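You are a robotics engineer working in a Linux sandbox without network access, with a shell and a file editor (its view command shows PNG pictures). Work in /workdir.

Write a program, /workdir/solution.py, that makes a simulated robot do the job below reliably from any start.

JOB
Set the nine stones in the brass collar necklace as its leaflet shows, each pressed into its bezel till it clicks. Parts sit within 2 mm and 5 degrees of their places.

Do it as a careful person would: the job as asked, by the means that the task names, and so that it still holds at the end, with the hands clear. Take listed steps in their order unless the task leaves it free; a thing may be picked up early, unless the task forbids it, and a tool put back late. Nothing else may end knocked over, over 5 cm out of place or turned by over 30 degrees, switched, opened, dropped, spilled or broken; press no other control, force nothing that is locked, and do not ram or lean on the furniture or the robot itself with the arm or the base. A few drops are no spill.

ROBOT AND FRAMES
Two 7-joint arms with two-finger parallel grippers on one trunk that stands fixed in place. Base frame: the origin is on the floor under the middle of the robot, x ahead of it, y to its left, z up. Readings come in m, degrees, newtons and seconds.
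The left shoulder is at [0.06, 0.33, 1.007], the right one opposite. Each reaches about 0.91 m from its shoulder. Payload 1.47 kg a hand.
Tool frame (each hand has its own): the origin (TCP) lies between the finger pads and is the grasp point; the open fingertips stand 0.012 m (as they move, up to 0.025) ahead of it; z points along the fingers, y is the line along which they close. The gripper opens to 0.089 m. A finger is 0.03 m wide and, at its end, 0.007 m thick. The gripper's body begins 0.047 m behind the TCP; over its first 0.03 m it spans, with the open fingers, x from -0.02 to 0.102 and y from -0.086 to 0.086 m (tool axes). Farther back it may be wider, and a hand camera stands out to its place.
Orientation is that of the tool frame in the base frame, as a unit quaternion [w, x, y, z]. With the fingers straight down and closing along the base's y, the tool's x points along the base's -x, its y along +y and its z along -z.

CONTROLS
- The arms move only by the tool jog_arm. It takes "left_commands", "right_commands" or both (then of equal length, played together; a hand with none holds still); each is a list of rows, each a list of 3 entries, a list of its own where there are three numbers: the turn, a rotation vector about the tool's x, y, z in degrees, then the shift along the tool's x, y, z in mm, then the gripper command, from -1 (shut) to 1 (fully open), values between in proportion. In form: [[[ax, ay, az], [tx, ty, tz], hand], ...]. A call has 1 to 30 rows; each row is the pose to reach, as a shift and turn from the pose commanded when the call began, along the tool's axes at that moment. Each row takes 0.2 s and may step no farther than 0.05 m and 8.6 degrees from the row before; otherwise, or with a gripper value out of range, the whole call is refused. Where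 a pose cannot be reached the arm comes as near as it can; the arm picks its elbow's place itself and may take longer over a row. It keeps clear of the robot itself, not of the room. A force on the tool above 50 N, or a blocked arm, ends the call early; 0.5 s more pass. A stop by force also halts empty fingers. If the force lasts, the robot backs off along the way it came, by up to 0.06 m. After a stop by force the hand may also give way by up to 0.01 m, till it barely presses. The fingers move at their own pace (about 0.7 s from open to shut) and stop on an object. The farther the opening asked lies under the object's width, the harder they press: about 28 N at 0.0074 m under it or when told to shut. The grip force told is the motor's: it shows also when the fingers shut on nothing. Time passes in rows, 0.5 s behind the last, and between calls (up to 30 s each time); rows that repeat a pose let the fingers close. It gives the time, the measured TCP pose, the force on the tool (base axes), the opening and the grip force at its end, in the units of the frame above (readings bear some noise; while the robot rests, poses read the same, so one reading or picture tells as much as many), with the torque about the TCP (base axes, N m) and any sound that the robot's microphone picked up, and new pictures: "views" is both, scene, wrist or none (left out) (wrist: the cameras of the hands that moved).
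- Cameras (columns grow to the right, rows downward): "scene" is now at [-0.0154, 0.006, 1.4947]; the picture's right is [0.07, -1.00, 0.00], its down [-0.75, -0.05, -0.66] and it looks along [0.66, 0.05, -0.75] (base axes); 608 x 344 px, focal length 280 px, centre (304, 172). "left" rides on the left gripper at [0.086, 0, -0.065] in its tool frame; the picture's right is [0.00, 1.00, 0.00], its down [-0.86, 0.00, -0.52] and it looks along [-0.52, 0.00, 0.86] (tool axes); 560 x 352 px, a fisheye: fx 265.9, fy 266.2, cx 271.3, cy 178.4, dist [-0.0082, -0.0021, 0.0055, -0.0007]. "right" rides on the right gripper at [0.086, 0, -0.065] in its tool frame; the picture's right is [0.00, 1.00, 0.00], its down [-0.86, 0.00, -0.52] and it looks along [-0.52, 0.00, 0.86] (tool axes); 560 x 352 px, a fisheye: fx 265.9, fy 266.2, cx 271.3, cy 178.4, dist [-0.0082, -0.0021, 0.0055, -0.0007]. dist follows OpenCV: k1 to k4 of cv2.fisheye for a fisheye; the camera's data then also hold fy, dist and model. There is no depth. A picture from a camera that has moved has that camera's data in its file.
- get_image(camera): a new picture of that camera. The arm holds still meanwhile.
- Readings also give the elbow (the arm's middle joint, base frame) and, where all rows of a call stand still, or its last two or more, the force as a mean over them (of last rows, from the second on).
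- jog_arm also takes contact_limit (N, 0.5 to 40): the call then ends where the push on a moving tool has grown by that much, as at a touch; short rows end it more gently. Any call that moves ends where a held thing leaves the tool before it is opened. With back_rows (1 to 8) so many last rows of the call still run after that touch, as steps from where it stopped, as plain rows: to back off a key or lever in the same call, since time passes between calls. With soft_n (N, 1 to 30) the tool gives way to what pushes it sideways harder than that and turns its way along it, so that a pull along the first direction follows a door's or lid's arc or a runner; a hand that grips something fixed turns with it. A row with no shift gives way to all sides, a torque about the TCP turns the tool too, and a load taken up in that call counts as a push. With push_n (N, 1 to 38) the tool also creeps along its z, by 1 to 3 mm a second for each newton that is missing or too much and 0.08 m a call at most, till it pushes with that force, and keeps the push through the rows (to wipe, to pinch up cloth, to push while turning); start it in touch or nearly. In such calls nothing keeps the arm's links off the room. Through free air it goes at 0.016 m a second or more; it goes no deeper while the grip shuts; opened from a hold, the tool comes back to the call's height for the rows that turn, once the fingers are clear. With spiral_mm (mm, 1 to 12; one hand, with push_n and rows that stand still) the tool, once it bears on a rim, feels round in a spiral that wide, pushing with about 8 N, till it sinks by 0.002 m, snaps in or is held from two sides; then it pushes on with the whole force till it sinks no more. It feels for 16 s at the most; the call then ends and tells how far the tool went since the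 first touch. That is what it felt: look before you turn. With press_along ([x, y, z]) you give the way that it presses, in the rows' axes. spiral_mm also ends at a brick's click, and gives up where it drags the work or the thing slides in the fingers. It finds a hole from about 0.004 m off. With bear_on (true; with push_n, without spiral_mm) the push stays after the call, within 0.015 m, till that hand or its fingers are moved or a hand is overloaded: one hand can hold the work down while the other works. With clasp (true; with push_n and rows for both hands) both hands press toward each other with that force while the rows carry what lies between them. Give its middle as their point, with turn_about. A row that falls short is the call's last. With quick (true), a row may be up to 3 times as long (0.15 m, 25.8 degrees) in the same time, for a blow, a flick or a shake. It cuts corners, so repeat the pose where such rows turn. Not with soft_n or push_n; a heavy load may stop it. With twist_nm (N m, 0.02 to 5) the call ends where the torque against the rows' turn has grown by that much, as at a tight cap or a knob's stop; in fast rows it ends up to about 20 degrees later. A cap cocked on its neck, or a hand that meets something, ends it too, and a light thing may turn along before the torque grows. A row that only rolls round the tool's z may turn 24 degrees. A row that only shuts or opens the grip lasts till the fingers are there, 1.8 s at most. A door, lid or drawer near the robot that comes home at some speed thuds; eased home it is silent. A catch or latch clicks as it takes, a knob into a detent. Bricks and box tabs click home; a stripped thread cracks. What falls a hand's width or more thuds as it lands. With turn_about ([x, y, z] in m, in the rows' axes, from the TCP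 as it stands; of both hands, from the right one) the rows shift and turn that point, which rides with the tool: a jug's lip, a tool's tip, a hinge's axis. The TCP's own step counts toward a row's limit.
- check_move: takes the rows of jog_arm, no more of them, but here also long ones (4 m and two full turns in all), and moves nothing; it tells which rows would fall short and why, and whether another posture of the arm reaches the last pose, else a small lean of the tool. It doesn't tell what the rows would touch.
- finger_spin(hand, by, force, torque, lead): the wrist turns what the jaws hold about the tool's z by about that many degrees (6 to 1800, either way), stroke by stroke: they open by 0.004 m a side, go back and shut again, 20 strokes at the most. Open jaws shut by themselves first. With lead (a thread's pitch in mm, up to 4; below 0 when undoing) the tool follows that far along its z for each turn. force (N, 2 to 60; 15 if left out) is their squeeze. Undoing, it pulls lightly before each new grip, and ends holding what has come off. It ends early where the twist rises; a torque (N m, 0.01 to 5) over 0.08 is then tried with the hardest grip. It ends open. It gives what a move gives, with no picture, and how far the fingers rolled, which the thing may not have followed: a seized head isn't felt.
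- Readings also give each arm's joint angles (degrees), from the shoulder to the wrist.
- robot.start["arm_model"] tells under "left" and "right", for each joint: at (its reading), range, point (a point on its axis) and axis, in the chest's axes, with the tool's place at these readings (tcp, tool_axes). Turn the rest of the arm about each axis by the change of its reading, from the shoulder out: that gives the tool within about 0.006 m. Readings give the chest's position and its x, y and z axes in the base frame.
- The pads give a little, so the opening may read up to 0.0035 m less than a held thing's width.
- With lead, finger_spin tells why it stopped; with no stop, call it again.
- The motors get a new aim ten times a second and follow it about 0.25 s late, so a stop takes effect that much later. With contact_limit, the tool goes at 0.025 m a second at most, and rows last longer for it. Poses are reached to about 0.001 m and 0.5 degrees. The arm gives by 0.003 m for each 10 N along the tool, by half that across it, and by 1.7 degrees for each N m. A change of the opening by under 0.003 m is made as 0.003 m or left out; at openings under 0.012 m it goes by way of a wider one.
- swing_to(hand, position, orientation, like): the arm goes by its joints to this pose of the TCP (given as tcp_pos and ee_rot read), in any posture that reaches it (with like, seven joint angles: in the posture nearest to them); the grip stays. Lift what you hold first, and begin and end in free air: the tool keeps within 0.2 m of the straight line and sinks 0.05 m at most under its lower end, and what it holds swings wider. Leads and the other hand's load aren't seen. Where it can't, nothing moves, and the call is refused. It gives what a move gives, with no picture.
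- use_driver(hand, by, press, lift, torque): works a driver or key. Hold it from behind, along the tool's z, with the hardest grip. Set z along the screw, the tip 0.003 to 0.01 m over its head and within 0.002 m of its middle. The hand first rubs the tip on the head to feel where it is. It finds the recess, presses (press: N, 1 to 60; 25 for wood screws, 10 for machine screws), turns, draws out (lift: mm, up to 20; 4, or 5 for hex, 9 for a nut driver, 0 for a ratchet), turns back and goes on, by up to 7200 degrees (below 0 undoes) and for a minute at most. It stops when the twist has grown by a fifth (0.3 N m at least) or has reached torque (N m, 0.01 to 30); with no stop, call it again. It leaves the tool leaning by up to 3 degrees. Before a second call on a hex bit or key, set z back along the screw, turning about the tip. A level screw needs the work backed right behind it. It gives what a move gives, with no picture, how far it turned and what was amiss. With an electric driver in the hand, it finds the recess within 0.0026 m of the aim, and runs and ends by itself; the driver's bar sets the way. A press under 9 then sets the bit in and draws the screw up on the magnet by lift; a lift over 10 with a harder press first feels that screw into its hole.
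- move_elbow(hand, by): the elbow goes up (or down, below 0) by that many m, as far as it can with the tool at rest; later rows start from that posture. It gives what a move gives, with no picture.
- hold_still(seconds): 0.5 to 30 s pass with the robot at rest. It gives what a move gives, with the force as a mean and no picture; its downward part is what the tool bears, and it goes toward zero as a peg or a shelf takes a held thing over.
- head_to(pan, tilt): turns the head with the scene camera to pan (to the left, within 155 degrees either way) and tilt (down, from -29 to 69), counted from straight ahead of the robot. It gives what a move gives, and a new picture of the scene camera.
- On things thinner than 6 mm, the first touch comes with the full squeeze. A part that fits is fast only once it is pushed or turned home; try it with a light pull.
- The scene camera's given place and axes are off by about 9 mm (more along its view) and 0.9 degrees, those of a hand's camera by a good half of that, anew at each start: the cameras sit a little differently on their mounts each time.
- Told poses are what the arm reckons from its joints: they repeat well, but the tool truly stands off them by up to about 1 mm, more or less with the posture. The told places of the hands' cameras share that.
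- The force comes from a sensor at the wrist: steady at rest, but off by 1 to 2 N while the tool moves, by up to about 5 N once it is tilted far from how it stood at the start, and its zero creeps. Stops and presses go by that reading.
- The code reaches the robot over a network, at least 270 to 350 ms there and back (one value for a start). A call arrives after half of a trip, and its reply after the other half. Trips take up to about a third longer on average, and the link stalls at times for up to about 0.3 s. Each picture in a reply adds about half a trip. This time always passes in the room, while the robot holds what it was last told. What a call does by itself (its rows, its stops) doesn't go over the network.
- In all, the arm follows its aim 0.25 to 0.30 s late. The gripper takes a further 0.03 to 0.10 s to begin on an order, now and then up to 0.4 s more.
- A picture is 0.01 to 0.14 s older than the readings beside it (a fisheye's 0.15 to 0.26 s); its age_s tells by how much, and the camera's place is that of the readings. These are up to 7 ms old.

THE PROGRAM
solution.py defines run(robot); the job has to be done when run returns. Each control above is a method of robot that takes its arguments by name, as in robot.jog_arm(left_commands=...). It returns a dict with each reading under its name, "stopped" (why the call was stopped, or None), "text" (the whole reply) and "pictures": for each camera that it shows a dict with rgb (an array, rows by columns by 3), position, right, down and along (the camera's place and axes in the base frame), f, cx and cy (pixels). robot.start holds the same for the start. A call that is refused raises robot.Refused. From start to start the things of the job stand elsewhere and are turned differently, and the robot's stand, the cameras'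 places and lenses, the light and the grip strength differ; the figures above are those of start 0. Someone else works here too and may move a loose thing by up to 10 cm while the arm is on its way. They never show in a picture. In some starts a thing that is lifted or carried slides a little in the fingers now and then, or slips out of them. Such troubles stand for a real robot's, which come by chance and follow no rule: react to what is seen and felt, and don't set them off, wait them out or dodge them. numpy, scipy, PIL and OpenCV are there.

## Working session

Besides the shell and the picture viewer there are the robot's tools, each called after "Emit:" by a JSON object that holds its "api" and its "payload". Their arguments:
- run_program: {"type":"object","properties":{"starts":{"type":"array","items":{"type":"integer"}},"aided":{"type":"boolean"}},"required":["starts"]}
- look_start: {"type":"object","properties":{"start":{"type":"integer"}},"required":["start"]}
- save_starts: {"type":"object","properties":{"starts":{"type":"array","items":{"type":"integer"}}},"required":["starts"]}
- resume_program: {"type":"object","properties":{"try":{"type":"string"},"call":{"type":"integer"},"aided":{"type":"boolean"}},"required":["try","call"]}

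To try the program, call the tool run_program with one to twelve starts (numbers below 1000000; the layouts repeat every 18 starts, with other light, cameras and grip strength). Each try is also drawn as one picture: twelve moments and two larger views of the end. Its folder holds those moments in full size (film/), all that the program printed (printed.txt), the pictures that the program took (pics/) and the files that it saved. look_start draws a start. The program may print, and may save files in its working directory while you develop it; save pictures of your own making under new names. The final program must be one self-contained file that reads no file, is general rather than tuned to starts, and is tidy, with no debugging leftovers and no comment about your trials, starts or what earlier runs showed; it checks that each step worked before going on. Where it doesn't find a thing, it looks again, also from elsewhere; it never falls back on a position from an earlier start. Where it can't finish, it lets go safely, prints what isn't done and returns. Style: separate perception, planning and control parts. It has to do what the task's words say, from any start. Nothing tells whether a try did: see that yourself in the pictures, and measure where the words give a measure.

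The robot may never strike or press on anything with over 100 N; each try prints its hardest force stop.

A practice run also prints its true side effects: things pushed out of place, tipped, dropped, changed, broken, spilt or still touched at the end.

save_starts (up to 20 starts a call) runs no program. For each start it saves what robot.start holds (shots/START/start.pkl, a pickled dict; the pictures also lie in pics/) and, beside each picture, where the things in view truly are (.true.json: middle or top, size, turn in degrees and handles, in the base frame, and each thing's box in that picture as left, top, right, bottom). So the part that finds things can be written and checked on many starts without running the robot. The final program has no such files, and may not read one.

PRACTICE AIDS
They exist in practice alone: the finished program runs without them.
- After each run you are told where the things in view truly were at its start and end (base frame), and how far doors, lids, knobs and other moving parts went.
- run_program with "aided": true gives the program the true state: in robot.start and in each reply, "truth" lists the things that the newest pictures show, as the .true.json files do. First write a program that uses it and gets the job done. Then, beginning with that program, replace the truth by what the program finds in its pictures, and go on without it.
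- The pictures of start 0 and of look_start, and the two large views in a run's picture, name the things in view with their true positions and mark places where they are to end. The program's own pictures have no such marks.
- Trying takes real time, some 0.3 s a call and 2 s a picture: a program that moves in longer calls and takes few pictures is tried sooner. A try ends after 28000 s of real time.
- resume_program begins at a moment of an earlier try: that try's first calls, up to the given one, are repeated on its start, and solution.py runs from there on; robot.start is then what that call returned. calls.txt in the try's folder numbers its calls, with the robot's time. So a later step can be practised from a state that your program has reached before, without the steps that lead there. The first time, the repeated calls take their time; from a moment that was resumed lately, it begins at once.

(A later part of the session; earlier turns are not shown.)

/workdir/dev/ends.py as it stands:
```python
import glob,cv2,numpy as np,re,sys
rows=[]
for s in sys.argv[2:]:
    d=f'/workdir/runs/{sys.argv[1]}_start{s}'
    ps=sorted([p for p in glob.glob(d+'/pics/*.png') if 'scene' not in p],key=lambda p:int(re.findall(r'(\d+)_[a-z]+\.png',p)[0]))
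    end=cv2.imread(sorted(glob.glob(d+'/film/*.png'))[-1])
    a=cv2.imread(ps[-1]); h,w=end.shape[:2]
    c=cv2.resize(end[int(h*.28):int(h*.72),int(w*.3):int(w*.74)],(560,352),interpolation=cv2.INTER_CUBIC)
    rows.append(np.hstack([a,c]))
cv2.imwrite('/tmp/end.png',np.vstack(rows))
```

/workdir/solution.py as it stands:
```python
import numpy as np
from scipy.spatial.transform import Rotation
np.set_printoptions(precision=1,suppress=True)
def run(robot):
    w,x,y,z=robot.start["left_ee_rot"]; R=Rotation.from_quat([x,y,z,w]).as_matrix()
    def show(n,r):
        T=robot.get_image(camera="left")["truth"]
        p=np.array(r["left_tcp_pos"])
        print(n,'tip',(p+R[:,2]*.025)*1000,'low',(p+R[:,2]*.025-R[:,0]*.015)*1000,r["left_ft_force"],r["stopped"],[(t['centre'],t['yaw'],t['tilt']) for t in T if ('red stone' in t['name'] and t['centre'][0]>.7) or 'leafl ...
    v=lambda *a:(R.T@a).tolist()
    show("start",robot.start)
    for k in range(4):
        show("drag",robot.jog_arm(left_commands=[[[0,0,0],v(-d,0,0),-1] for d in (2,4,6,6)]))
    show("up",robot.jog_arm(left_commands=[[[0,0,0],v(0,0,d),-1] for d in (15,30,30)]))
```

Emit:
{"api": "resume_program", "payload": {"try": "028_start5000", "call": 584, "aided": true}}

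```text
start 5000: the program ran to its end; ended at 1184 s after 11 calls; force stops 0; side effects: none; picture: runs/030_start5000/film.png
truly, at the start (base frame, m): brass collar on its setting block middle [0.585, 0.123, 0.758], turned 160.0 degrees; square red stone middle [0.732, 0.328, 0.747], turned -4.0 degrees; round white stone middle [0.709, -0.085, 0.751], turned 70.0 degrees; oval green stone middle [0.525, -0.131, 0.747], turned -17.0 degrees; round pink stone middle [0.526, 0.408, 0.753], turned -28.0 degrees; large purple stone middle [0.52, 0.322, 0.753], turned -65.0 degrees; round pink stone middle [0.531, -0.194, 0.747], turned 111.0 degrees; oval green stone middle [0.622, 0.408, 0.753], turned 140.0 degrees; round white stone middle [0.639, 0.312, 0.753], turned -76.0 degrees; square red stone middle [0.667, -0.123, 0.753], turned 83.0 degrees; grey stone board middle [0.6, 0.376, 0.743], turned -93.0 degrees; blue stone board middle [0.66, -0.15, 0.743], turned -97.0 degrees
truly, at the end (base frame, m): brass collar on its setting block middle [0.585, 0.123, 0.758], turned 160.0 degrees; square red stone middle [0.773, 0.128, 0.747], turned -8.0 degrees; round white stone middle [0.499, 0.152, 0.779], turned 92.0 degrees; oval green stone middle [0.528, 0.173, 0.779], turned 160.0 degrees; round pink stone middle [0.563, 0.183, 0.779], turned -18.0 degrees; large purple stone middle [0.604, 0.177, 0.779], turned 160.0 degrees; round white stone middle [0.669, 0.091, 0.779], turned -41.0 degrees; square red stone middle [0.48, 0.122, 0.779], turned -110.0 degrees; necklace leaflet middle [0.88, 0.154, 0.873], turned -87.0 degrees; blue stone board middle [0.66, -0.15, 0.743], turned -97.0 degrees; grey stone board middle [0.6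, 0.376, 0.743], turned -93.0 degrees
start tip [776.8 126.6 756.5] low [764.6 122.1 748.9] [-0.6, -0.5, 5.5] None [([0.775, 0.128, 0.747], -8.0, 0), ([0.88, 0.154, 0.873], -87.0, 0)]
drag tip [770.4 126.9 755. ] low [758.2 122.4 747.4] [-0.4, -0.8, 1.2] stopped in row 3 (left hand): the held thing left the tool; the commanded pose is now the measured one [([0.773, 0.128, 0.749], -8.0, 14), ([0.88, 0.154, 0.873], -87.0, 0)]
drag tip [764.7 126.5 754.8] low [752.5 122.  747.2] [-0.2, -0.4, 0.3] None [([0.773, 0.128, 0.747], -8.0, 0), ([0.88, 0.154, 0.873], -87.0, 0)]
drag tip [758.9 126.7 754.6] low [746.7 122.2 747. ] [-0.3, -0.4, 0.3] None [([0.773, 0.128, 0.747], -8.0, 0), ([0.88, 0.154, 0.873], -87.0, 0)]
drag tip [753.6 126.8 754.9] low [741.4 122.3 747.3] [3.6, -1.0, -0.2] None [([0.773, 0.128, 0.747], -8.0, 0), ([0.88, 0.154, 0.873], -87.0, 0)]
up tip [752.7 127.2 784.5] low [740.5 122.7 776.9] [-0.3, -0.3, 0.1] None [([0.773, 0.128, 0.747], -8.0, 0), ([0.88, 0.154, 0.873], -87.0, 0)]
```

```bash
cd /workdir && cp solution_028.py solution.py && cmp solution.py runs/028_start5001/solution.py && echo same && wc -l solution.py && timeout 120 python3 dev/ends.py 028 5003 5004 && ls runs | tail -20
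```

```text
same
1989 solution.py
023_start2012
023_start2014
024_start2012
025_start2012
026_start2012
027_start2012
028_start5000
028_start5001
028_start5002
028_start5003
028_start5004
028_start5005
028_start5006
028_start5007
028_start5008
028_start5009
028_start5018
028_start5036
029_start5000
030_start5000
```

```bash
cd /workdir && for s in 5003 5004; do echo == $s; cat runs/028_start$s/printed.txt | tail -20; ls runs/028_start$s; done; cat dev/ends.py
```

```text
== 5003
All nine stones are set.
calls.txt
film
film.png
pics
printed.txt
solution.py
== 5004
Trying again: the green stone has slid in the fingers.
Trying again: no white stone lies where one was seen.
All nine stones are set.
calls.txt
film
film.png
pics
printed.txt
solution.py
import glob,cv2,numpy as np,re,sys
rows=[]
for s in sys.argv[2:]:
    d=f'/workdir/runs/{sys.argv[1]}_start{s}'
    ps=sorted([p for p in glob.glob(d+'/pics/*.png') if 'scene' not in p],key=lambda p:int(re.findall(r'(\d+)_[a-z]+\.png',p)[0]))
    end=cv2.imread(sorted(glob.glob(d+'/film/*.png'))[-1])
    a=cv2.imread(ps[-1]); h,w=end.shape[:2]
    c=cv2.resize(end[int(h*.28):int(h*.72),int(w*.3):int(w*.74)],(560,352),interpolation=cv2.INTER_CUBIC)
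    rows.append(np.hstack([a,c]))
cv2.imwrite('/tmp/end.png',np.vstack(rows))
```

View /tmp/end.png

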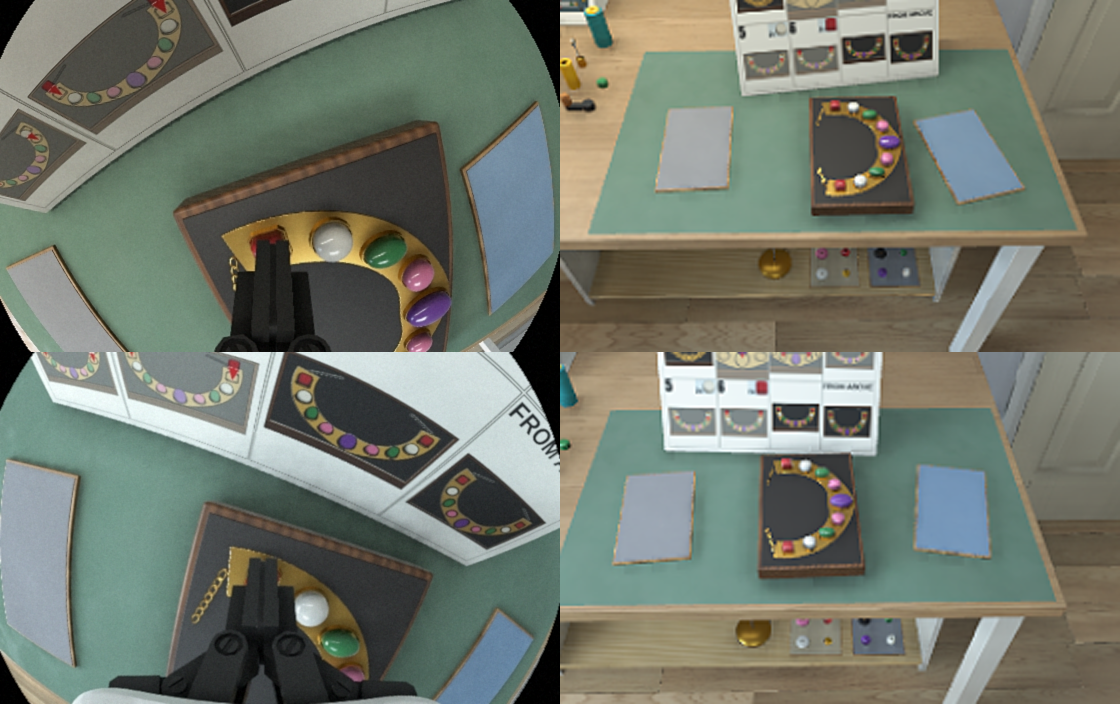

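View /workdir/runs/028_start5003/film.png

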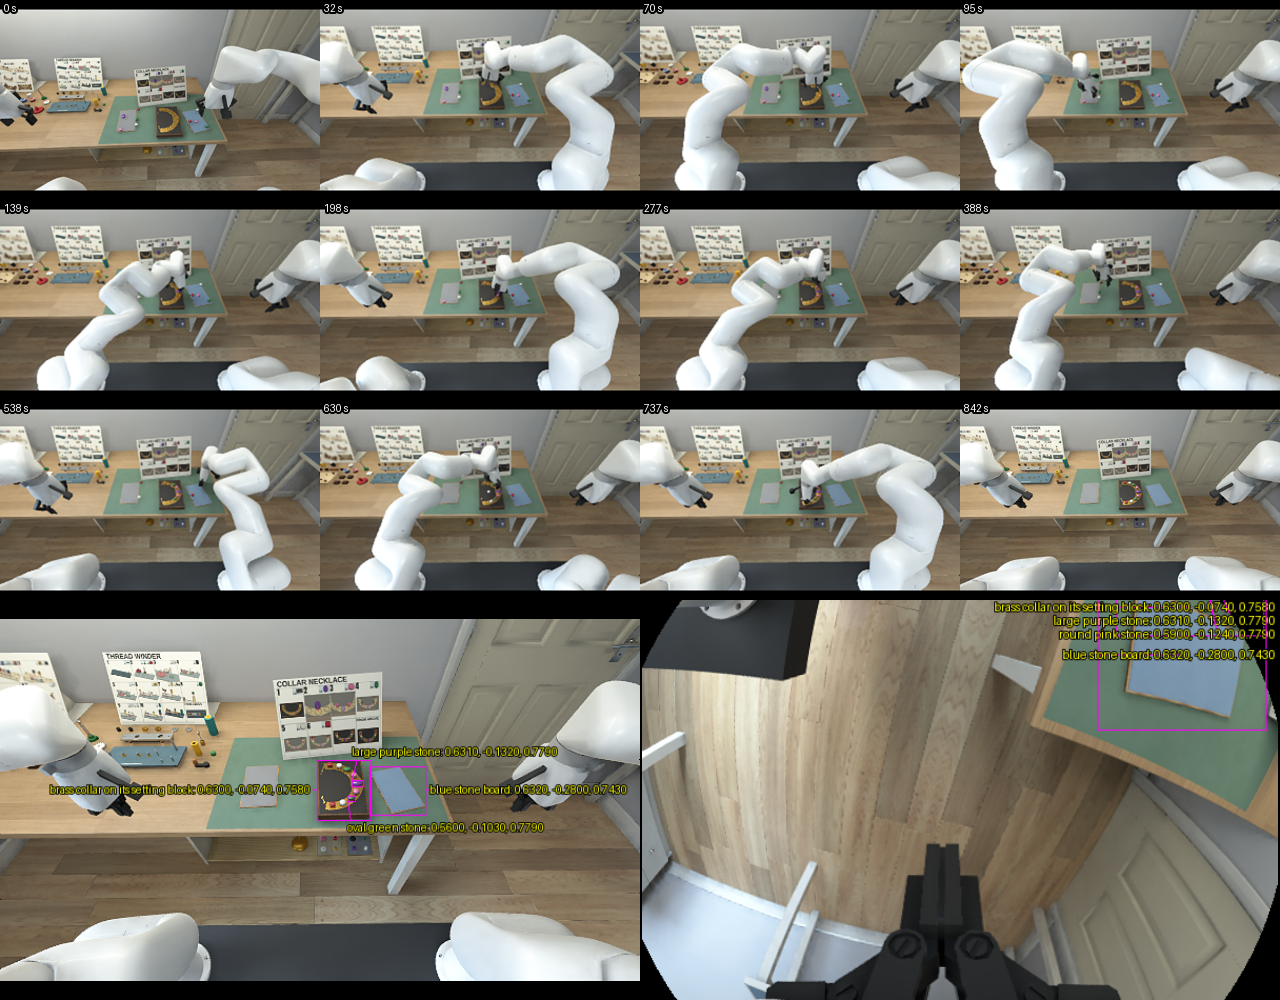

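View /workdir/runs/028_start5004/film.png

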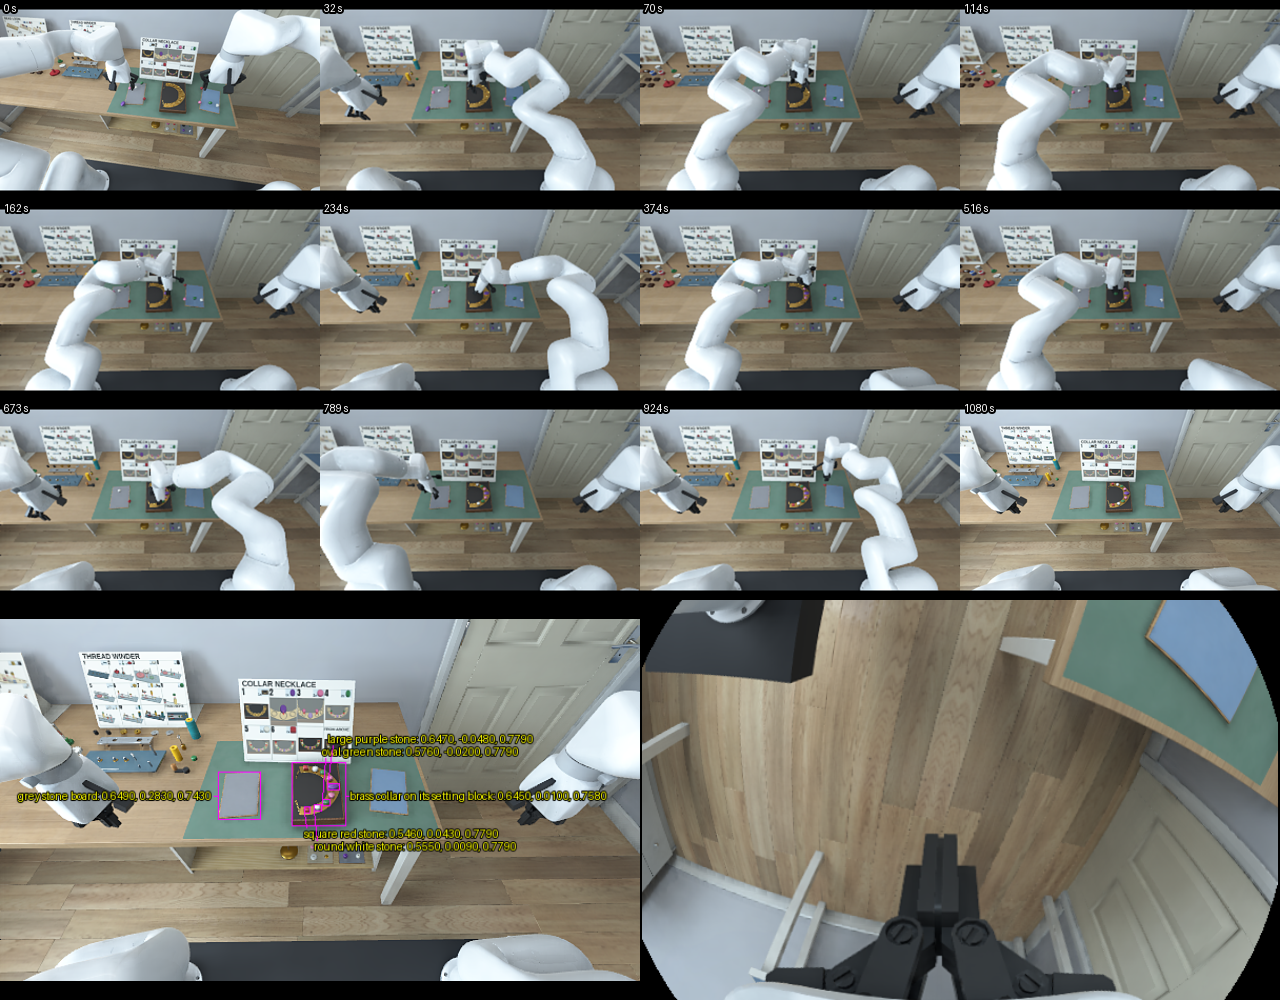

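Emit:
{"api": "run_program", "payload": {"starts": [6010,6011,6012,6013,6014,6015,6016,6017,6018,6019,6020,6021]}}

```text
start 6010: the program ran to its end; ended at 1007 s after 501 calls; force stops 0; side effects: none; picture: runs/031_start6010/film.png
truly, at the start (base frame, m): brass collar on its setting block middle [0.519, -0.076, 0.758], turned -96.0 degrees; square red stone middle [0.546, 0.243, 0.751], turned -110.0 degrees; round white stone middle [0.584, -0.304, 0.753], turned -108.0 degrees; oval green stone middle [0.608, -0.365, 0.747], turned -21.0 degrees; round pink stone middle [0.529, 0.133, 0.753], turned 15.0 degrees; large purple stone middle [0.483, 0.129, 0.753], turned -10.0 degrees; round pink stone middle [0.469, -0.307, 0.753], turned 129.0 degrees; oval green stone middle [0.612, 0.24, 0.751], turned 95.0 degrees; round white stone middle [0.395, 0.122, 0.751], turned -17.0 degrees; square red stone middle [0.44, -0.341, 0.753], turned -80.0 degrees; grey stone board middle [0.504, 0.17, 0.743], turned -87.0 degrees; necklace leaflet middle [0.768, -0.034, 0.873], turned -98.0 degrees; blue stone board middle [0.481, -0.339, 0.743], turned -107.0 degrees
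truly, at the end (base frame, m): brass collar on its setting block middle [0.519, -0.076, 0.758], turned -96.0 degrees; square red stone middle [0.566, 0.018, 0.779], turned 174.0 degrees; round white stone middle [0.511, -0.165, 0.779], turned -72.0 degrees; oval green stone middle [0.483, -0.142, 0.779], turned -95.0 degrees; round pink stone middle [0.475, -0.03, 0.779], turned 19.0 degrees; large purple stone middle [0.461, -0.069, 0.779], turned -98.0 degrees; round pink stone middle [0.466, -0.11, 0.779], turned -164.0 degrees; round white stone middle [0.531, 0.014, 0.779], turned -73.0 degrees; square red stone middle [0.544, -0.177, 0.779], turned -96.0 degrees; blue stone board middle [0.481, -0.339, 0.743], turned -107.0 degrees; crank handle middle [0.615, 0.429, 0.759], turned -90.0 degrees; empty yellow core middle [0.685, 0.46, 0.771], turned -90.0 degrees; grey stone board middle [0.504, 0.17, 0.743], turned -87.0 degrees; winder base middle [0.665, 0.675, 0.773], turned -90.0 degrees
All nine stones are set.

start 6011: the program ran to its end; ended at 838 s after 417 calls; force stops 0; side effects: none; picture: runs/031_start6011/film.png
truly, at the start (base frame, m): brass collar on its setting block middle [0.63, -0.074, 0.758], turned 1.0 degrees; square red stone middle [0.764, 0.153, 0.747], turned -122.0 degrees; round white stone middle [0.73, -0.319, 0.753], turned 171.0 degrees; oval green stone middle [0.565, -0.344, 0.753], turned -17.0 degrees; round pink stone middle [0.562, 0.259, 0.753], turned -31.0 degrees; large purple stone middle [0.688, 0.26, 0.753], turned -91.0 degrees; round pink stone middle [0.613, -0.28, 0.753], turned -169.0 degrees; oval green stone middle [0.656, 0.156, 0.751], turned -119.0 degrees; round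 white stone middle [0.604, 0.154, 0.751], turned -60.0 degrees; square red stone middle [0.618, -0.236, 0.753], turned -74.0 degrees; blue stone board middle [0.632, -0.28, 0.743], turned -76.0 degrees
truly, at the end (base frame, m): brass collar on its setting block middle [0.63, -0.074, 0.758], turned 1.0 degrees; square red stone middle [0.728, -0.037, 0.779], turned -90.0 degrees; oval green stone middle [0.701, -0.101, 0.779], turned 179.0 degrees; round pink stone middle [0.671, -0.123, 0.779], turned 11.0 degrees; large purple stone middle [0.631, -0.132, 0.779], turned 0.0 degrees; round pink stone middle [0.59, -0.124, 0.779], turned -98.0 degrees; round white stone middle [0.72, -0.071, 0.779], turned 141.0 degrees; blue stone board middle [0.632, -0.28, 0.743], turned -76.0 degrees
All nine stones are set.

start 6012: the program ran to its end; ended at 1182 s after 569 calls; force stops 0; side effects: none; picture: runs/031_start6012/film.png
truly, at the start (base frame, m): brass collar on its setting block middle [0.645, 0.011, 0.758], turned 2.0 degrees; square red stone middle [0.599, 0.209, 0.752], turned -17.0 degrees; round white stone middle [0.605, -0.291, 0.753], turned 168.0 degrees; oval green stone middle [0.621, -0.245, 0.753], turned 3.0 degrees; round pink stone middle [0.684, 0.338, 0.753], turned 43.0 degrees; large purple stone middle [0.537, 0.346, 0.751], turned -102.0 degrees; round pink stone middle [0.617, -0.174, 0.752], turned -165.0 degrees; oval green stone middle [0.751, 0.26, 0.753], turned 51.0 degrees; round white stone middle [0.7, 0.296, 0.753], turned -67.0 degrees; square red stone middle [0.758, -0.195, 0.751], turned 117.0 degrees; blue stone board middle [0.655, -0.251, 0.743], turned -100.0 degrees; grey stone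 board middle [0.649, 0.283, 0.743], turned -85.0 degrees
truly, at the end (base frame, m): brass collar on its setting block middle [0.646, 0.01, 0.758], turned 2.0 degrees; square red stone middle [0.547, 0.043, 0.779], turned 92.0 degrees; round white stone middle [0.556, 0.009, 0.779], turned -139.0 degrees; oval green stone middle [0.576, -0.02, 0.779], turned -180.0 degrees; round pink stone middle [0.688, -0.037, 0.779], turned 85.0 degrees; large purple stone middle [0.648, -0.048, 0.779], turned -178.0 degrees; round pink stone middle [0.607, -0.04, 0.779], turned -131.0 degrees; oval green stone middle [0.717, -0.015, 0.779], turned 2.0 degrees; round white stone middle [0.736, 0.015, 0.779], turned 45.0 degrees; square red stone middle [0.742, 0.05, 0.779], turned -88.0 degrees; grey stone board middle [0.649, 0.283, 0.743], turned -85.0 degrees; blue stone board middle [0.655, -0.251, 0.743], turned -100.0 degrees
Trying again: the green stone has slid in the fingers.
Trying again: no white stone lies where one was seen.
Trying again: stopped in row 4 (right hand): the held thing left the tool; the commanded pose is now the measured one.
All nine stones are set.

start 6013: the program ran to its end; ended at 747 s after 388 calls; force stops 0; side effects: none; picture: runs/031_start6013/film.png
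truly, at the start (base frame, m): brass collar on its setting block middle [0.569, -0.043, 0.758], turned -86.0 degrees; square red stone middle [0.509, 0.188, 0.753], turned 99.0 degrees; round white stone middle [0.56, -0.227, 0.753], turned -96.0 degrees; oval green stone middle [0.479, -0.236, 0.753], turned -8.0 degrees; round pink stone middle [0.625, 0.184, 0.751], turned 78.0 degrees; large purple stone middle [0.559, 0.25, 0.753], turned -25.0 degrees; round pink stone middle [0.482, -0.288, 0.753], turned 17.0 degrees; oval green stone middle [0.473, 0.166, 0.753], turned 140.0 degrees; round white stone middle [0.477, 0.254, 0.753], turned -23.0 degrees; square red stone middle [0.597, -0.235, 0.753], turned -169.0 degrees; grey stone board middle [0.528, 0.239, 0.743], turned -79.0 degrees; blue stone board middle [0.575, -0.272, 0.743], turned -92.0 degrees; necklace leaflet middle [0.826, -0.026, 0.873], turned -99.0 degrees
truly, at the end (base frame, m): brass collar on its setting block middle [0.569, -0.043, 0.758], turned -86.0 degrees; square red stone middle [0.599, 0.058, 0.779], turned 4.0 degrees; round white stone middle [0.577, -0.132, 0.779], turned -117.0 degrees; oval green stone middle [0.546, -0.115, 0.779], turned 94.0 degrees; round pink stone middle [0.518, -0.005, 0.779], turned 52.0 degrees; large purple stone middle [0.512, -0.046, 0.779], turned -86.0 degrees; round pink stone middle [0.523, -0.086, 0.779], turned 32.0 degrees; oval green stone middle [0.537, 0.026, 0.779], turned -86.0 degrees; round white stone middle [0.565, 0.048, 0.779], turned -63.0 degrees; square red stone middle [0.612, -0.138, 0.779], turned -86.0 degrees; grey stone board middle [0.528, 0.239, 0.743], turned -79.0 degrees; blue stone board middle [0.575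, -0.272, 0.743], turned -92.0 degrees; crank handle middle [0.665, 0.479, 0.759], turned -90.0 degrees; empty yellow core middle [0.735, 0.51, 0.771], turned -90.0 degrees
All nine stones are set.

start 6014: the program ran to its end; ended at 960 s after 505 calls; force stops 0; side effects: none; picture: runs/031_start6014/film.png
truly, at the start (base frame, m): brass collar on its setting block middle [0.589, 0.019, 0.758], turned -92.0 degrees; square red stone middle [0.517, 0.202, 0.75], turned -44.0 degrees; round white stone middle [0.71, -0.294, 0.747], turned -26.0 degrees; oval green stone middle [0.648, -0.233, 0.753], turned 40.0 degrees; round pink stone middle [0.495, 0.305, 0.753], turned -99.0 degrees; large purple stone middle [0.669, 0.311, 0.751], turned 177.0 degrees; round pink stone middle [0.506, -0.218, 0.753], turned 134.0 degrees; oval green stone middle [0.598, 0.281, 0.753], turned 20.0 degrees; round white stone middle [0.489, 0.244, 0.753], turned 80.0 degrees; square red stone middle [0.642, -0.168, 0.753], turned -143.0 degrees; grey stone board middle [0.555, 0.292, 0.743], turned -73.0 degrees; blue stone board middle [0.574, -0.221, 0.743], turned -95.0 degrees
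truly, at the end (base frame, m): brass collar on its setting block middle [0.589, 0.018, 0.758], turned -92.0 degrees; square red stone middle [0.628, 0.115, 0.779], turned 88.0 degrees; round white stone middle [0.588, -0.072, 0.779], turned 22.0 degrees; oval green stone middle [0.559, -0.051, 0.779], turned 89.0 degrees; round pink stone middle [0.541, 0.06, 0.779], turned -148.0 degrees; large purple stone middle [0.531, 0.02, 0.779], turned 89.0 degrees; round pink stone middle [0.539, -0.021, 0.779], turned 100.0 degrees; oval green stone middle [0.563, 0.09, 0.779], turned 89.0 degrees; round white stone middle [0.593, 0.108, 0.779], turned 33.0 degrees; square red stone middle [0.623, -0.081, 0.779], turned -91.0 degrees; grey stone board middle [0.555, 0.292, 0.743], turned -73.0 degrees; blue stone board middle [0.574, -0.221, 0.743], turned -95.0 degrees; crank handle middle [0.715, 0.529, 0.759], turned -90.0 degrees
Trying again: the green stone has slid in the fingers.
Trying again: stopped in row 5 (left hand): the held thing left the tool; the commanded pose is now the measured one.
All nine stones are set.

start 6015: the program ran to its end; ended at 877 s after 462 calls; force stops 0; side effects: none; picture: runs/031_start6015/film.png
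truly, at the start (base frame, m): brass collar on its setting block middle [0.472, 0.094, 0.758], turned 25.0 degrees; square red stone middle [0.443, 0.36, 0.753], turned 67.0 degrees; round white stone middle [0.401, -0.115, 0.753], turned -147.0 degrees; oval green stone middle [0.474, -0.098, 0.753], turned -161.0 degrees; round pink stone middle [0.432, 0.29, 0.753], turned -90.0 degrees; large purple stone middle [0.474, 0.275, 0.753], turned 1.0 degrees; round pink stone middle [0.589, -0.179, 0.753], turned 112.0 degrees; oval green stone middle [0.545, 0.264, 0.753], turned -48.0 degrees; round white stone middle [0.612, 0.365, 0.751], turned -122.0 degrees; square red stone middle [0.498, -0.186, 0.753], turned 28.0 degrees; blue stone board middle [0.503, -0.156, 0.743], turned -87.0 degrees; grey stone board middle [0.5, 0.32, 0.743], turned -90.0 degrees; necklace leaflet middle [0.775, -0.003, 0.873], turned -90.0 degrees
truly, at the end (base frame, m): brass collar on its setting block middle [0.473, 0.094, 0.758], turned 25.0 degrees; square red stone middle [0.546, 0.169, 0.779], turned 25.0 degrees; round white stone middle [0.39, 0.058, 0.779], turned -119.0 degrees; oval green stone middle [0.42, 0.039, 0.779], turned 24.0 degrees; round pink stone middle [0.53, 0.067, 0.779], turned 132.0 degrees; large purple stone middle [0.497, 0.042, 0.779], turned 25.0 degrees; round pink stone middle [0.456, 0.032, 0.779], turned -149.0 degrees; oval green stone middle [0.548, 0.098, 0.779], turned 26.0 degrees; round white stone middle [0.554, 0.134, 0.779], turned 156.0 degrees; square red stone middle [0.368, 0.086, 0.779], turned 25.0 degrees; grey stone board middle [0.5, 0.32, 0.743], turned -90.0 degrees; crank handle middle [0.615, 0.579, 0.759],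 turned -90.0 degrees; spindle cap middle [0.685, 0.55, 0.747], turned 90.0 degrees; empty yellow core middle [0.685, 0.61, 0.771], turned -90.0 degrees; blue stone board middle [0.503, -0.156, 0.743], turned -87.0 degrees
Trying again: the purple stone has slid in the fingers.
Trying again: stopped in row 4 (right hand): the held thing left the tool; the commanded pose is now the measured one.
All nine stones are set.

start 6016: the program ran to its end; ended at 1052 s after 524 calls; force stops 0; side effects: none; picture: runs/031_start6016/film.png
truly, at the start (base frame, m): brass collar on its setting block middle [0.467, -0.075, 0.758], turned -148.0 degrees; square red stone middle [0.544, 0.238, 0.75], turned 168.0 degrees; round white stone middle [0.416, -0.278, 0.753], turned -49.0 degrees; oval green stone middle [0.523, -0.354, 0.753], turned -39.0 degrees; round pink stone middle [0.392, 0.121, 0.751], turned 141.0 degrees; large purple stone middle [0.476, 0.237, 0.751], turned -44.0 degrees; round pink stone middle [0.471, -0.31, 0.753], turned -149.0 degrees; oval green stone middle [0.403, 0.189, 0.753], turned 86.0 degrees; round white stone middle [0.472, 0.168, 0.753], turned 39.0 degrees; square red stone middle [0.392, -0.311, 0.753], turned -8.0 degrees; grey stone board middle [0.502, 0.164, 0.743], turned -89.0 degrees; necklace leaflet middle [0.75, 0.012, 0.873], turned -91.0 degrees; blue stone board middle [0.484, -0.343, 0.743], turned -107.0 degrees
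truly, at the end (base frame, m): brass collar on its setting block middle [0.467, -0.074, 0.758], turned -148.0 degrees; square red stone middle [0.57, -0.053, 0.779], turned -58.0 degrees; round white stone middle [0.392, -0.124, 0.779], turned -59.0 degrees; oval green stone middle [0.392, -0.088, 0.779], turned 31.0 degrees; round pink stone middle [0.476, -0.011, 0.779], turned 53.0 degrees; large purple stone middle [0.436, -0.025, 0.779], turned -148.0 degrees; round pink stone middle [0.407, -0.054, 0.779], turned -26.0 degrees; round white stone middle [0.545, -0.028, 0.779], turned 144.0 degrees; square red stone middle [0.403, -0.157, 0.779], turned 122.0 degrees; blue stone board middle [0.484, -0.343, 0.743], turned -107.0 degrees; crank handle middle [0.615, 0.429, 0.759], turned -90.0 degrees; empty yellow core middle [0.685, 0.46, 0.771], turned -90.0 degrees; grey stone board middle [0.502, 0.164, 0.743], turned -89.0 degrees; winder base middle [0.665, 0.675, 0.773], turned -90.0 degrees
Trying again: the green stone has slid in the fingers.
All nine stones are set.

start 6017: the program ran to its end; ended at 877 s after 454 calls; force stops 0; side effects: none; picture: runs/031_start6017/film.png
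truly, at the start (base frame, m): brass collar on its setting block middle [0.533, -0.002, 0.758], turned -12.0 degrees; square red stone middle [0.587, 0.187, 0.753], turned 164.0 degrees; round white stone middle [0.474, -0.339, 0.753], turned 34.0 degrees; oval green stone middle [0.65, -0.195, 0.747], turned 94.0 degrees; round pink stone middle [0.44, 0.229, 0.753], turned -120.0 degrees; large purple stone middle [0.53, 0.261, 0.753], turned -154.0 degrees; round pink stone middle [0.591, -0.306, 0.753], turned 129.0 degrees; oval green stone middle [0.469, 0.158, 0.753], turned 9.0 degrees; round white stone middle [0.583, 0.264, 0.753], turned -145.0 degrees; square red stone middle [0.492, -0.216, 0.75], turned -86.0 degrees; grey stone board middle [0.516, 0.204, 0.743], turned -91.0 degrees; blue stone board middle [0.512, -0.288, 0.743], turned -81.0 degrees; crank handle middle [0.665, 0.479, 0.759], turned -90.0 degrees; spindle cap middle [0.735, 0.45, 0.747], turned 90.0 degrees; empty yellow core middle [0.735, 0.51, 0.771], turned -90.0 degrees
truly, at the end (base frame, m): brass collar on its setting block middle [0.533, -0.002, 0.758], turned -12.0 degrees; square red stone middle [0.445, 0.054, 0.779], turned 168.0 degrees; round white stone middle [0.622, -0.019, 0.779], turned 163.0 degrees; oval green stone middle [0.596, -0.044, 0.779], turned 169.0 degrees; round pink stone middle [0.483, -0.042, 0.779], turned -136.0 degrees; large purple stone middle [0.521, -0.059, 0.779], turned 168.0 degrees; round pink stone middle [0.563, -0.059, 0.779], turned -149.0 degrees; oval green stone middle [0.458, -0.015, 0.779], turned 168.0 degrees; round white stone middle [0.445, 0.018, 0.779], turned -98.0 degrees; square red stone middle [0.636, 0.013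, 0.779], turned 168.0 degrees; blue stone board middle [0.512, -0.288, 0.743], turned -81.0 degrees; crank handle middle [0.665, 0.479, 0.759], turned -90.0 degrees; grey stone board middle [0.516, 0.204, 0.743], turned -91.0 degrees; empty yellow core middle [0.735, 0.51, 0.771], turned -90.0 degrees
Trying again: the purple stone has slid in the fingers.
Trying again: the green stone has slid in the fingers.
All nine stones are set.

start 6018: the program ran to its end; ended at 1313 s after 638 calls; force stops 0; side effects: none; picture: runs/031_start6018/film.png
truly, at the start (base frame, m): brass collar on its setting block middle [0.591, -0.077, 0.758], turned 65.0 degrees; square red stone middle [0.612, 0.126, 0.753], turned -180.0 degrees; round white stone middle [0.517, -0.309, 0.752], turned -105.0 degrees; oval green stone middle [0.615, -0.331, 0.753], turned -46.0 degrees; round pink stone middle [0.497, 0.23, 0.753], turned 103.0 degrees; large purple stone middle [0.573, 0.186, 0.753], turned 148.0 degrees; round pink stone middle [0.693, -0.36, 0.753], turned -153.0 degrees; oval green stone middle [0.677, 0.243, 0.751], turned 159.0 degrees; round white stone middle [0.713, 0.185, 0.751], turned -2.0 degrees; square red stone middle [0.564, -0.393, 0.753], turned -152.0 degrees; grey stone board middle [0.6, 0.17, 0.743], turned -90.0 degrees; blue stone board middle [0.624, -0.345, 0.743], turned -96.0 degrees
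truly, at the end (base frame, m): brass collar on its setting block middle [0.591, -0.076, 0.758], turned 65.0 degrees; square red stone middle [0.6, 0.028, 0.779], turned -115.0 degrees; round white stone middle [0.551, -0.157, 0.779], turned 62.0 degrees; oval green stone middle [0.586, -0.152, 0.779], turned -114.0 degrees; round pink stone middle [0.653, -0.061, 0.779], turned -155.0 degrees; large purple stone middle [0.644, -0.101, 0.779], turned 64.0 degrees; round pink stone middle [0.618, -0.134, 0.779], turned 1.0 degrees; oval green stone middle [0.647, -0.025, 0.779], turned -115.0 degrees; round white stone middle [0.628, 0.006, 0.779], turned -87.0 degrees; square red stone middle [0.516, -0.149, 0.779], turned -115.0 degrees; blue stone board middle [0.624, -0.345, 0.743], turned -96.0 degrees; crank handle middle [0.715, 0.429, 0.759], turned -90.0 degrees
Trying again: the purple stone has slid in the fingers.
Trying again: the pink stone has slid in the fingers.
Trying again: stopped in row 4 (right hand): the held thing left the tool; the commanded pose is now the measured one.
Trying again: the green stone has slid in the fingers.
All nine stones are set.

start 6019: the program ran to its end; ended at 760 s after 383 calls; force stops 0; side effects: none; picture: runs/031_start6019/film.png
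truly, at the start (base frame, m): brass collar on its setting block middle [0.581, 0.009, 0.758], turned 164.0 degrees; square red stone middle [0.628, 0.228, 0.753], turned 122.0 degrees; round white stone middle [0.627, -0.228, 0.753], turned -131.0 degrees; oval green stone middle [0.515, -0.171, 0.753], turned -110.0 degrees; round pink stone middle [0.666, 0.345, 0.753], turned -86.0 degrees; large purple stone middle [0.507, 0.218, 0.753], turned 124.0 degrees; round pink stone middle [0.536, -0.277, 0.753], turned 90.0 degrees; oval green stone middle [0.612, 0.344, 0.751], turned -12.0 degrees; round white stone middle [0.526, 0.278, 0.753], turned 143.0 degrees; square red stone middle [0.714, -0.154, 0.747], turned 2.0 degrees; grey stone board middle [0.595, 0.27, 0.743], turned -82.0 degrees; blue stone board middle [0.58, -0.216, 0.743], turned -84.0 degrees; crank handle middle [0.715, 0.529, 0.759], turned -90.0 degrees; spindle cap middle [0.785, 0.5, 0.747], turned 90.0 degrees; empty yellow core middle [0.785, 0.56, 0.771], turned -90.0 degrees; thread guide middle [0.85, 0.56, 0.776], turned -90.0 degrees
truly, at the end (base frame, m): brass collar on its setting block middle [0.581, 0.009, 0.758], turned 164.0 degrees; square red stone middle [0.477, 0.0, 0.779], turned -105.0 degrees; round white stone middle [0.667, -0.017, 0.779], turned 76.0 degrees; oval green stone middle [0.656, 0.017, 0.779], turned -15.0 degrees; round pink stone middle [0.555, 0.067, 0.779], turned -9.0 degrees; large purple stone middle [0.596, 0.065, 0.779], turned 164.0 degrees; round pink stone middle [0.633, 0.045, 0.779], turned 162.0 degrees; oval green stone middle [0.52, 0.055, 0.779], turned 163.0 degrees; round white stone middle [0.493, 0.032, 0.779], turned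 83.0 degrees; square red stone middle [0.665, -0.053, 0.779], turned 164.0 degrees; grey stone board middle [0.595, 0.27, 0.743], turned -82.0 degrees; blue stone board middle [0.58, -0.216, 0.743], turned -84.0 degrees; crank handle middle [0.715, 0.529, 0.759], turned -90.0 degrees
All nine stones are set.

start 6020: the program ran to its end; ended at 763 s after 394 calls; force stops 0; side effects: none; picture: runs/031_start6020/film.png
truly, at the start (base frame, m): brass collar on its setting block middle [0.531, -0.034, 0.758], turned 79.0 degrees; square red stone middle [0.61, 0.18, 0.753], turned -95.0 degrees; round white stone middle [0.57, -0.257, 0.753], turned 5.0 degrees; oval green stone middle [0.649, -0.297, 0.753], turned 72.0 degrees; round pink stone middle [0.538, 0.147, 0.75], turned -71.0 degrees; large purple stone middle [0.507, 0.283, 0.753], turned -17.0 degrees; round pink stone middle [0.522, -0.309, 0.753], turned 61.0 degrees; oval green stone middle [0.493, 0.224, 0.753], turned -141.0 degrees; round white stone middle [0.45, 0.245, 0.753], turned 50.0 degrees; square red stone middle [0.453, -0.281, 0.753], turned 95.0 degrees; blue stone board middle [0.55, -0.27, 0.743], turned -90.0 degrees; grey stone board middle [0.541, 0.221, 0.743], turned -94.0 degrees
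truly, at the end (base frame, m): brass collar on its setting block middle [0.531, -0.033, 0.758], turned 79.0 degrees; square red stone middle [0.513, 0.07, 0.779], turned -101.0 degrees; round white stone middle [0.512, -0.122, 0.779], turned 128.0 degrees; oval green stone middle [0.545, -0.108, 0.779], turned 80.0 degrees; round pink stone middle [0.587, -0.003, 0.779], turned -30.0 degrees; large purple stone middle [0.588, -0.044, 0.779], turned -102.0 degrees; round pink stone middle [0.571, -0.083, 0.779], turned -147.0 degrees; oval green stone middle [0.572, 0.03, 0.779], turned -101.0 degrees; round white stone middle [0.546, 0.055, 0.779], turned -1.0 degrees; square red stone middle [0.476, -0.123, 0.779], turned 79.0 degrees; blue stone board middle [0.55, -0.27, 0.743], turned -90.0 degrees; crank handle middle [0.665, 0.479, 0.759], turned -90.0 degrees; grey stone board middle [0.541, 0.221, 0.743], turned -94.0 degrees; empty yellow core middle [0.735, 0.51, 0.771], turned -90.0 degrees
All nine stones are set.

start 6021: the program ran to its end; ended at 960 s after 494 calls; force stops 0; side effects: none; picture: runs/031_start6021/film.png
truly, at the start (base frame, m): brass collar on its setting block middle [0.577, 0.126, 0.758], turned -88.0 degrees; square red stone middle [0.493, 0.367, 0.751], turned -137.0 degrees; round white stone middle [0.622, -0.195, 0.75], turned 96.0 degrees; oval green stone middle [0.552, -0.082, 0.753], turned 161.0 degrees; round pink stone middle [0.634, 0.443, 0.75], turned -21.0 degrees; large purple stone middle [0.574, 0.418, 0.753], turned 165.0 degrees; round pink stone middle [0.484, -0.095, 0.752], turned 111.0 degrees; oval green stone middle [0.644, 0.305, 0.753], turned 36.0 degrees; round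 white stone middle [0.708, 0.344, 0.753], turned 117.0 degrees; square red stone middle [0.55, -0.182, 0.753], turned -63.0 degrees; grey stone board middle [0.606, 0.37, 0.743], turned -92.0 degrees; blue stone board middle [0.595, -0.122, 0.743], turned -88.0 degrees
truly, at the end (base frame, m): brass collar on its setting block middle [0.575, 0.126, 0.758], turned -87.0 degrees; square red stone middle [0.607, 0.226, 0.779], turned -177.0 degrees; round white stone middle [0.582, 0.036, 0.779], turned -150.0 degrees; oval green stone middle [0.551, 0.054, 0.779], turned 93.0 degrees; round pink stone middle [0.524, 0.164, 0.779], turned 159.0 degrees; large purple stone middle [0.517, 0.123, 0.779], turned 92.0 degrees; round pink stone middle [0.528, 0.083, 0.779], turned 47.0 degrees; oval green stone middle [0.544, 0.195, 0.779], turned 93.0 degrees; round white stone middle [0.573, 0.216, 0.779], turned 91.0 degrees; square red stone middle [0.617, 0.03, 0.779], turned 3.0 degrees; grey stone board middle [0.606, 0.37, 0.743], turned -92.0 degrees
Trying again: the green stone has slid in the fingers.
Trying again: no white stone lies where one was seen.
All nine stones are set.
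```

```bash
cd /workdir && timeout 120 python3 dev/ends.py 031 6010 6011 6016
```

```text
(no output)
```

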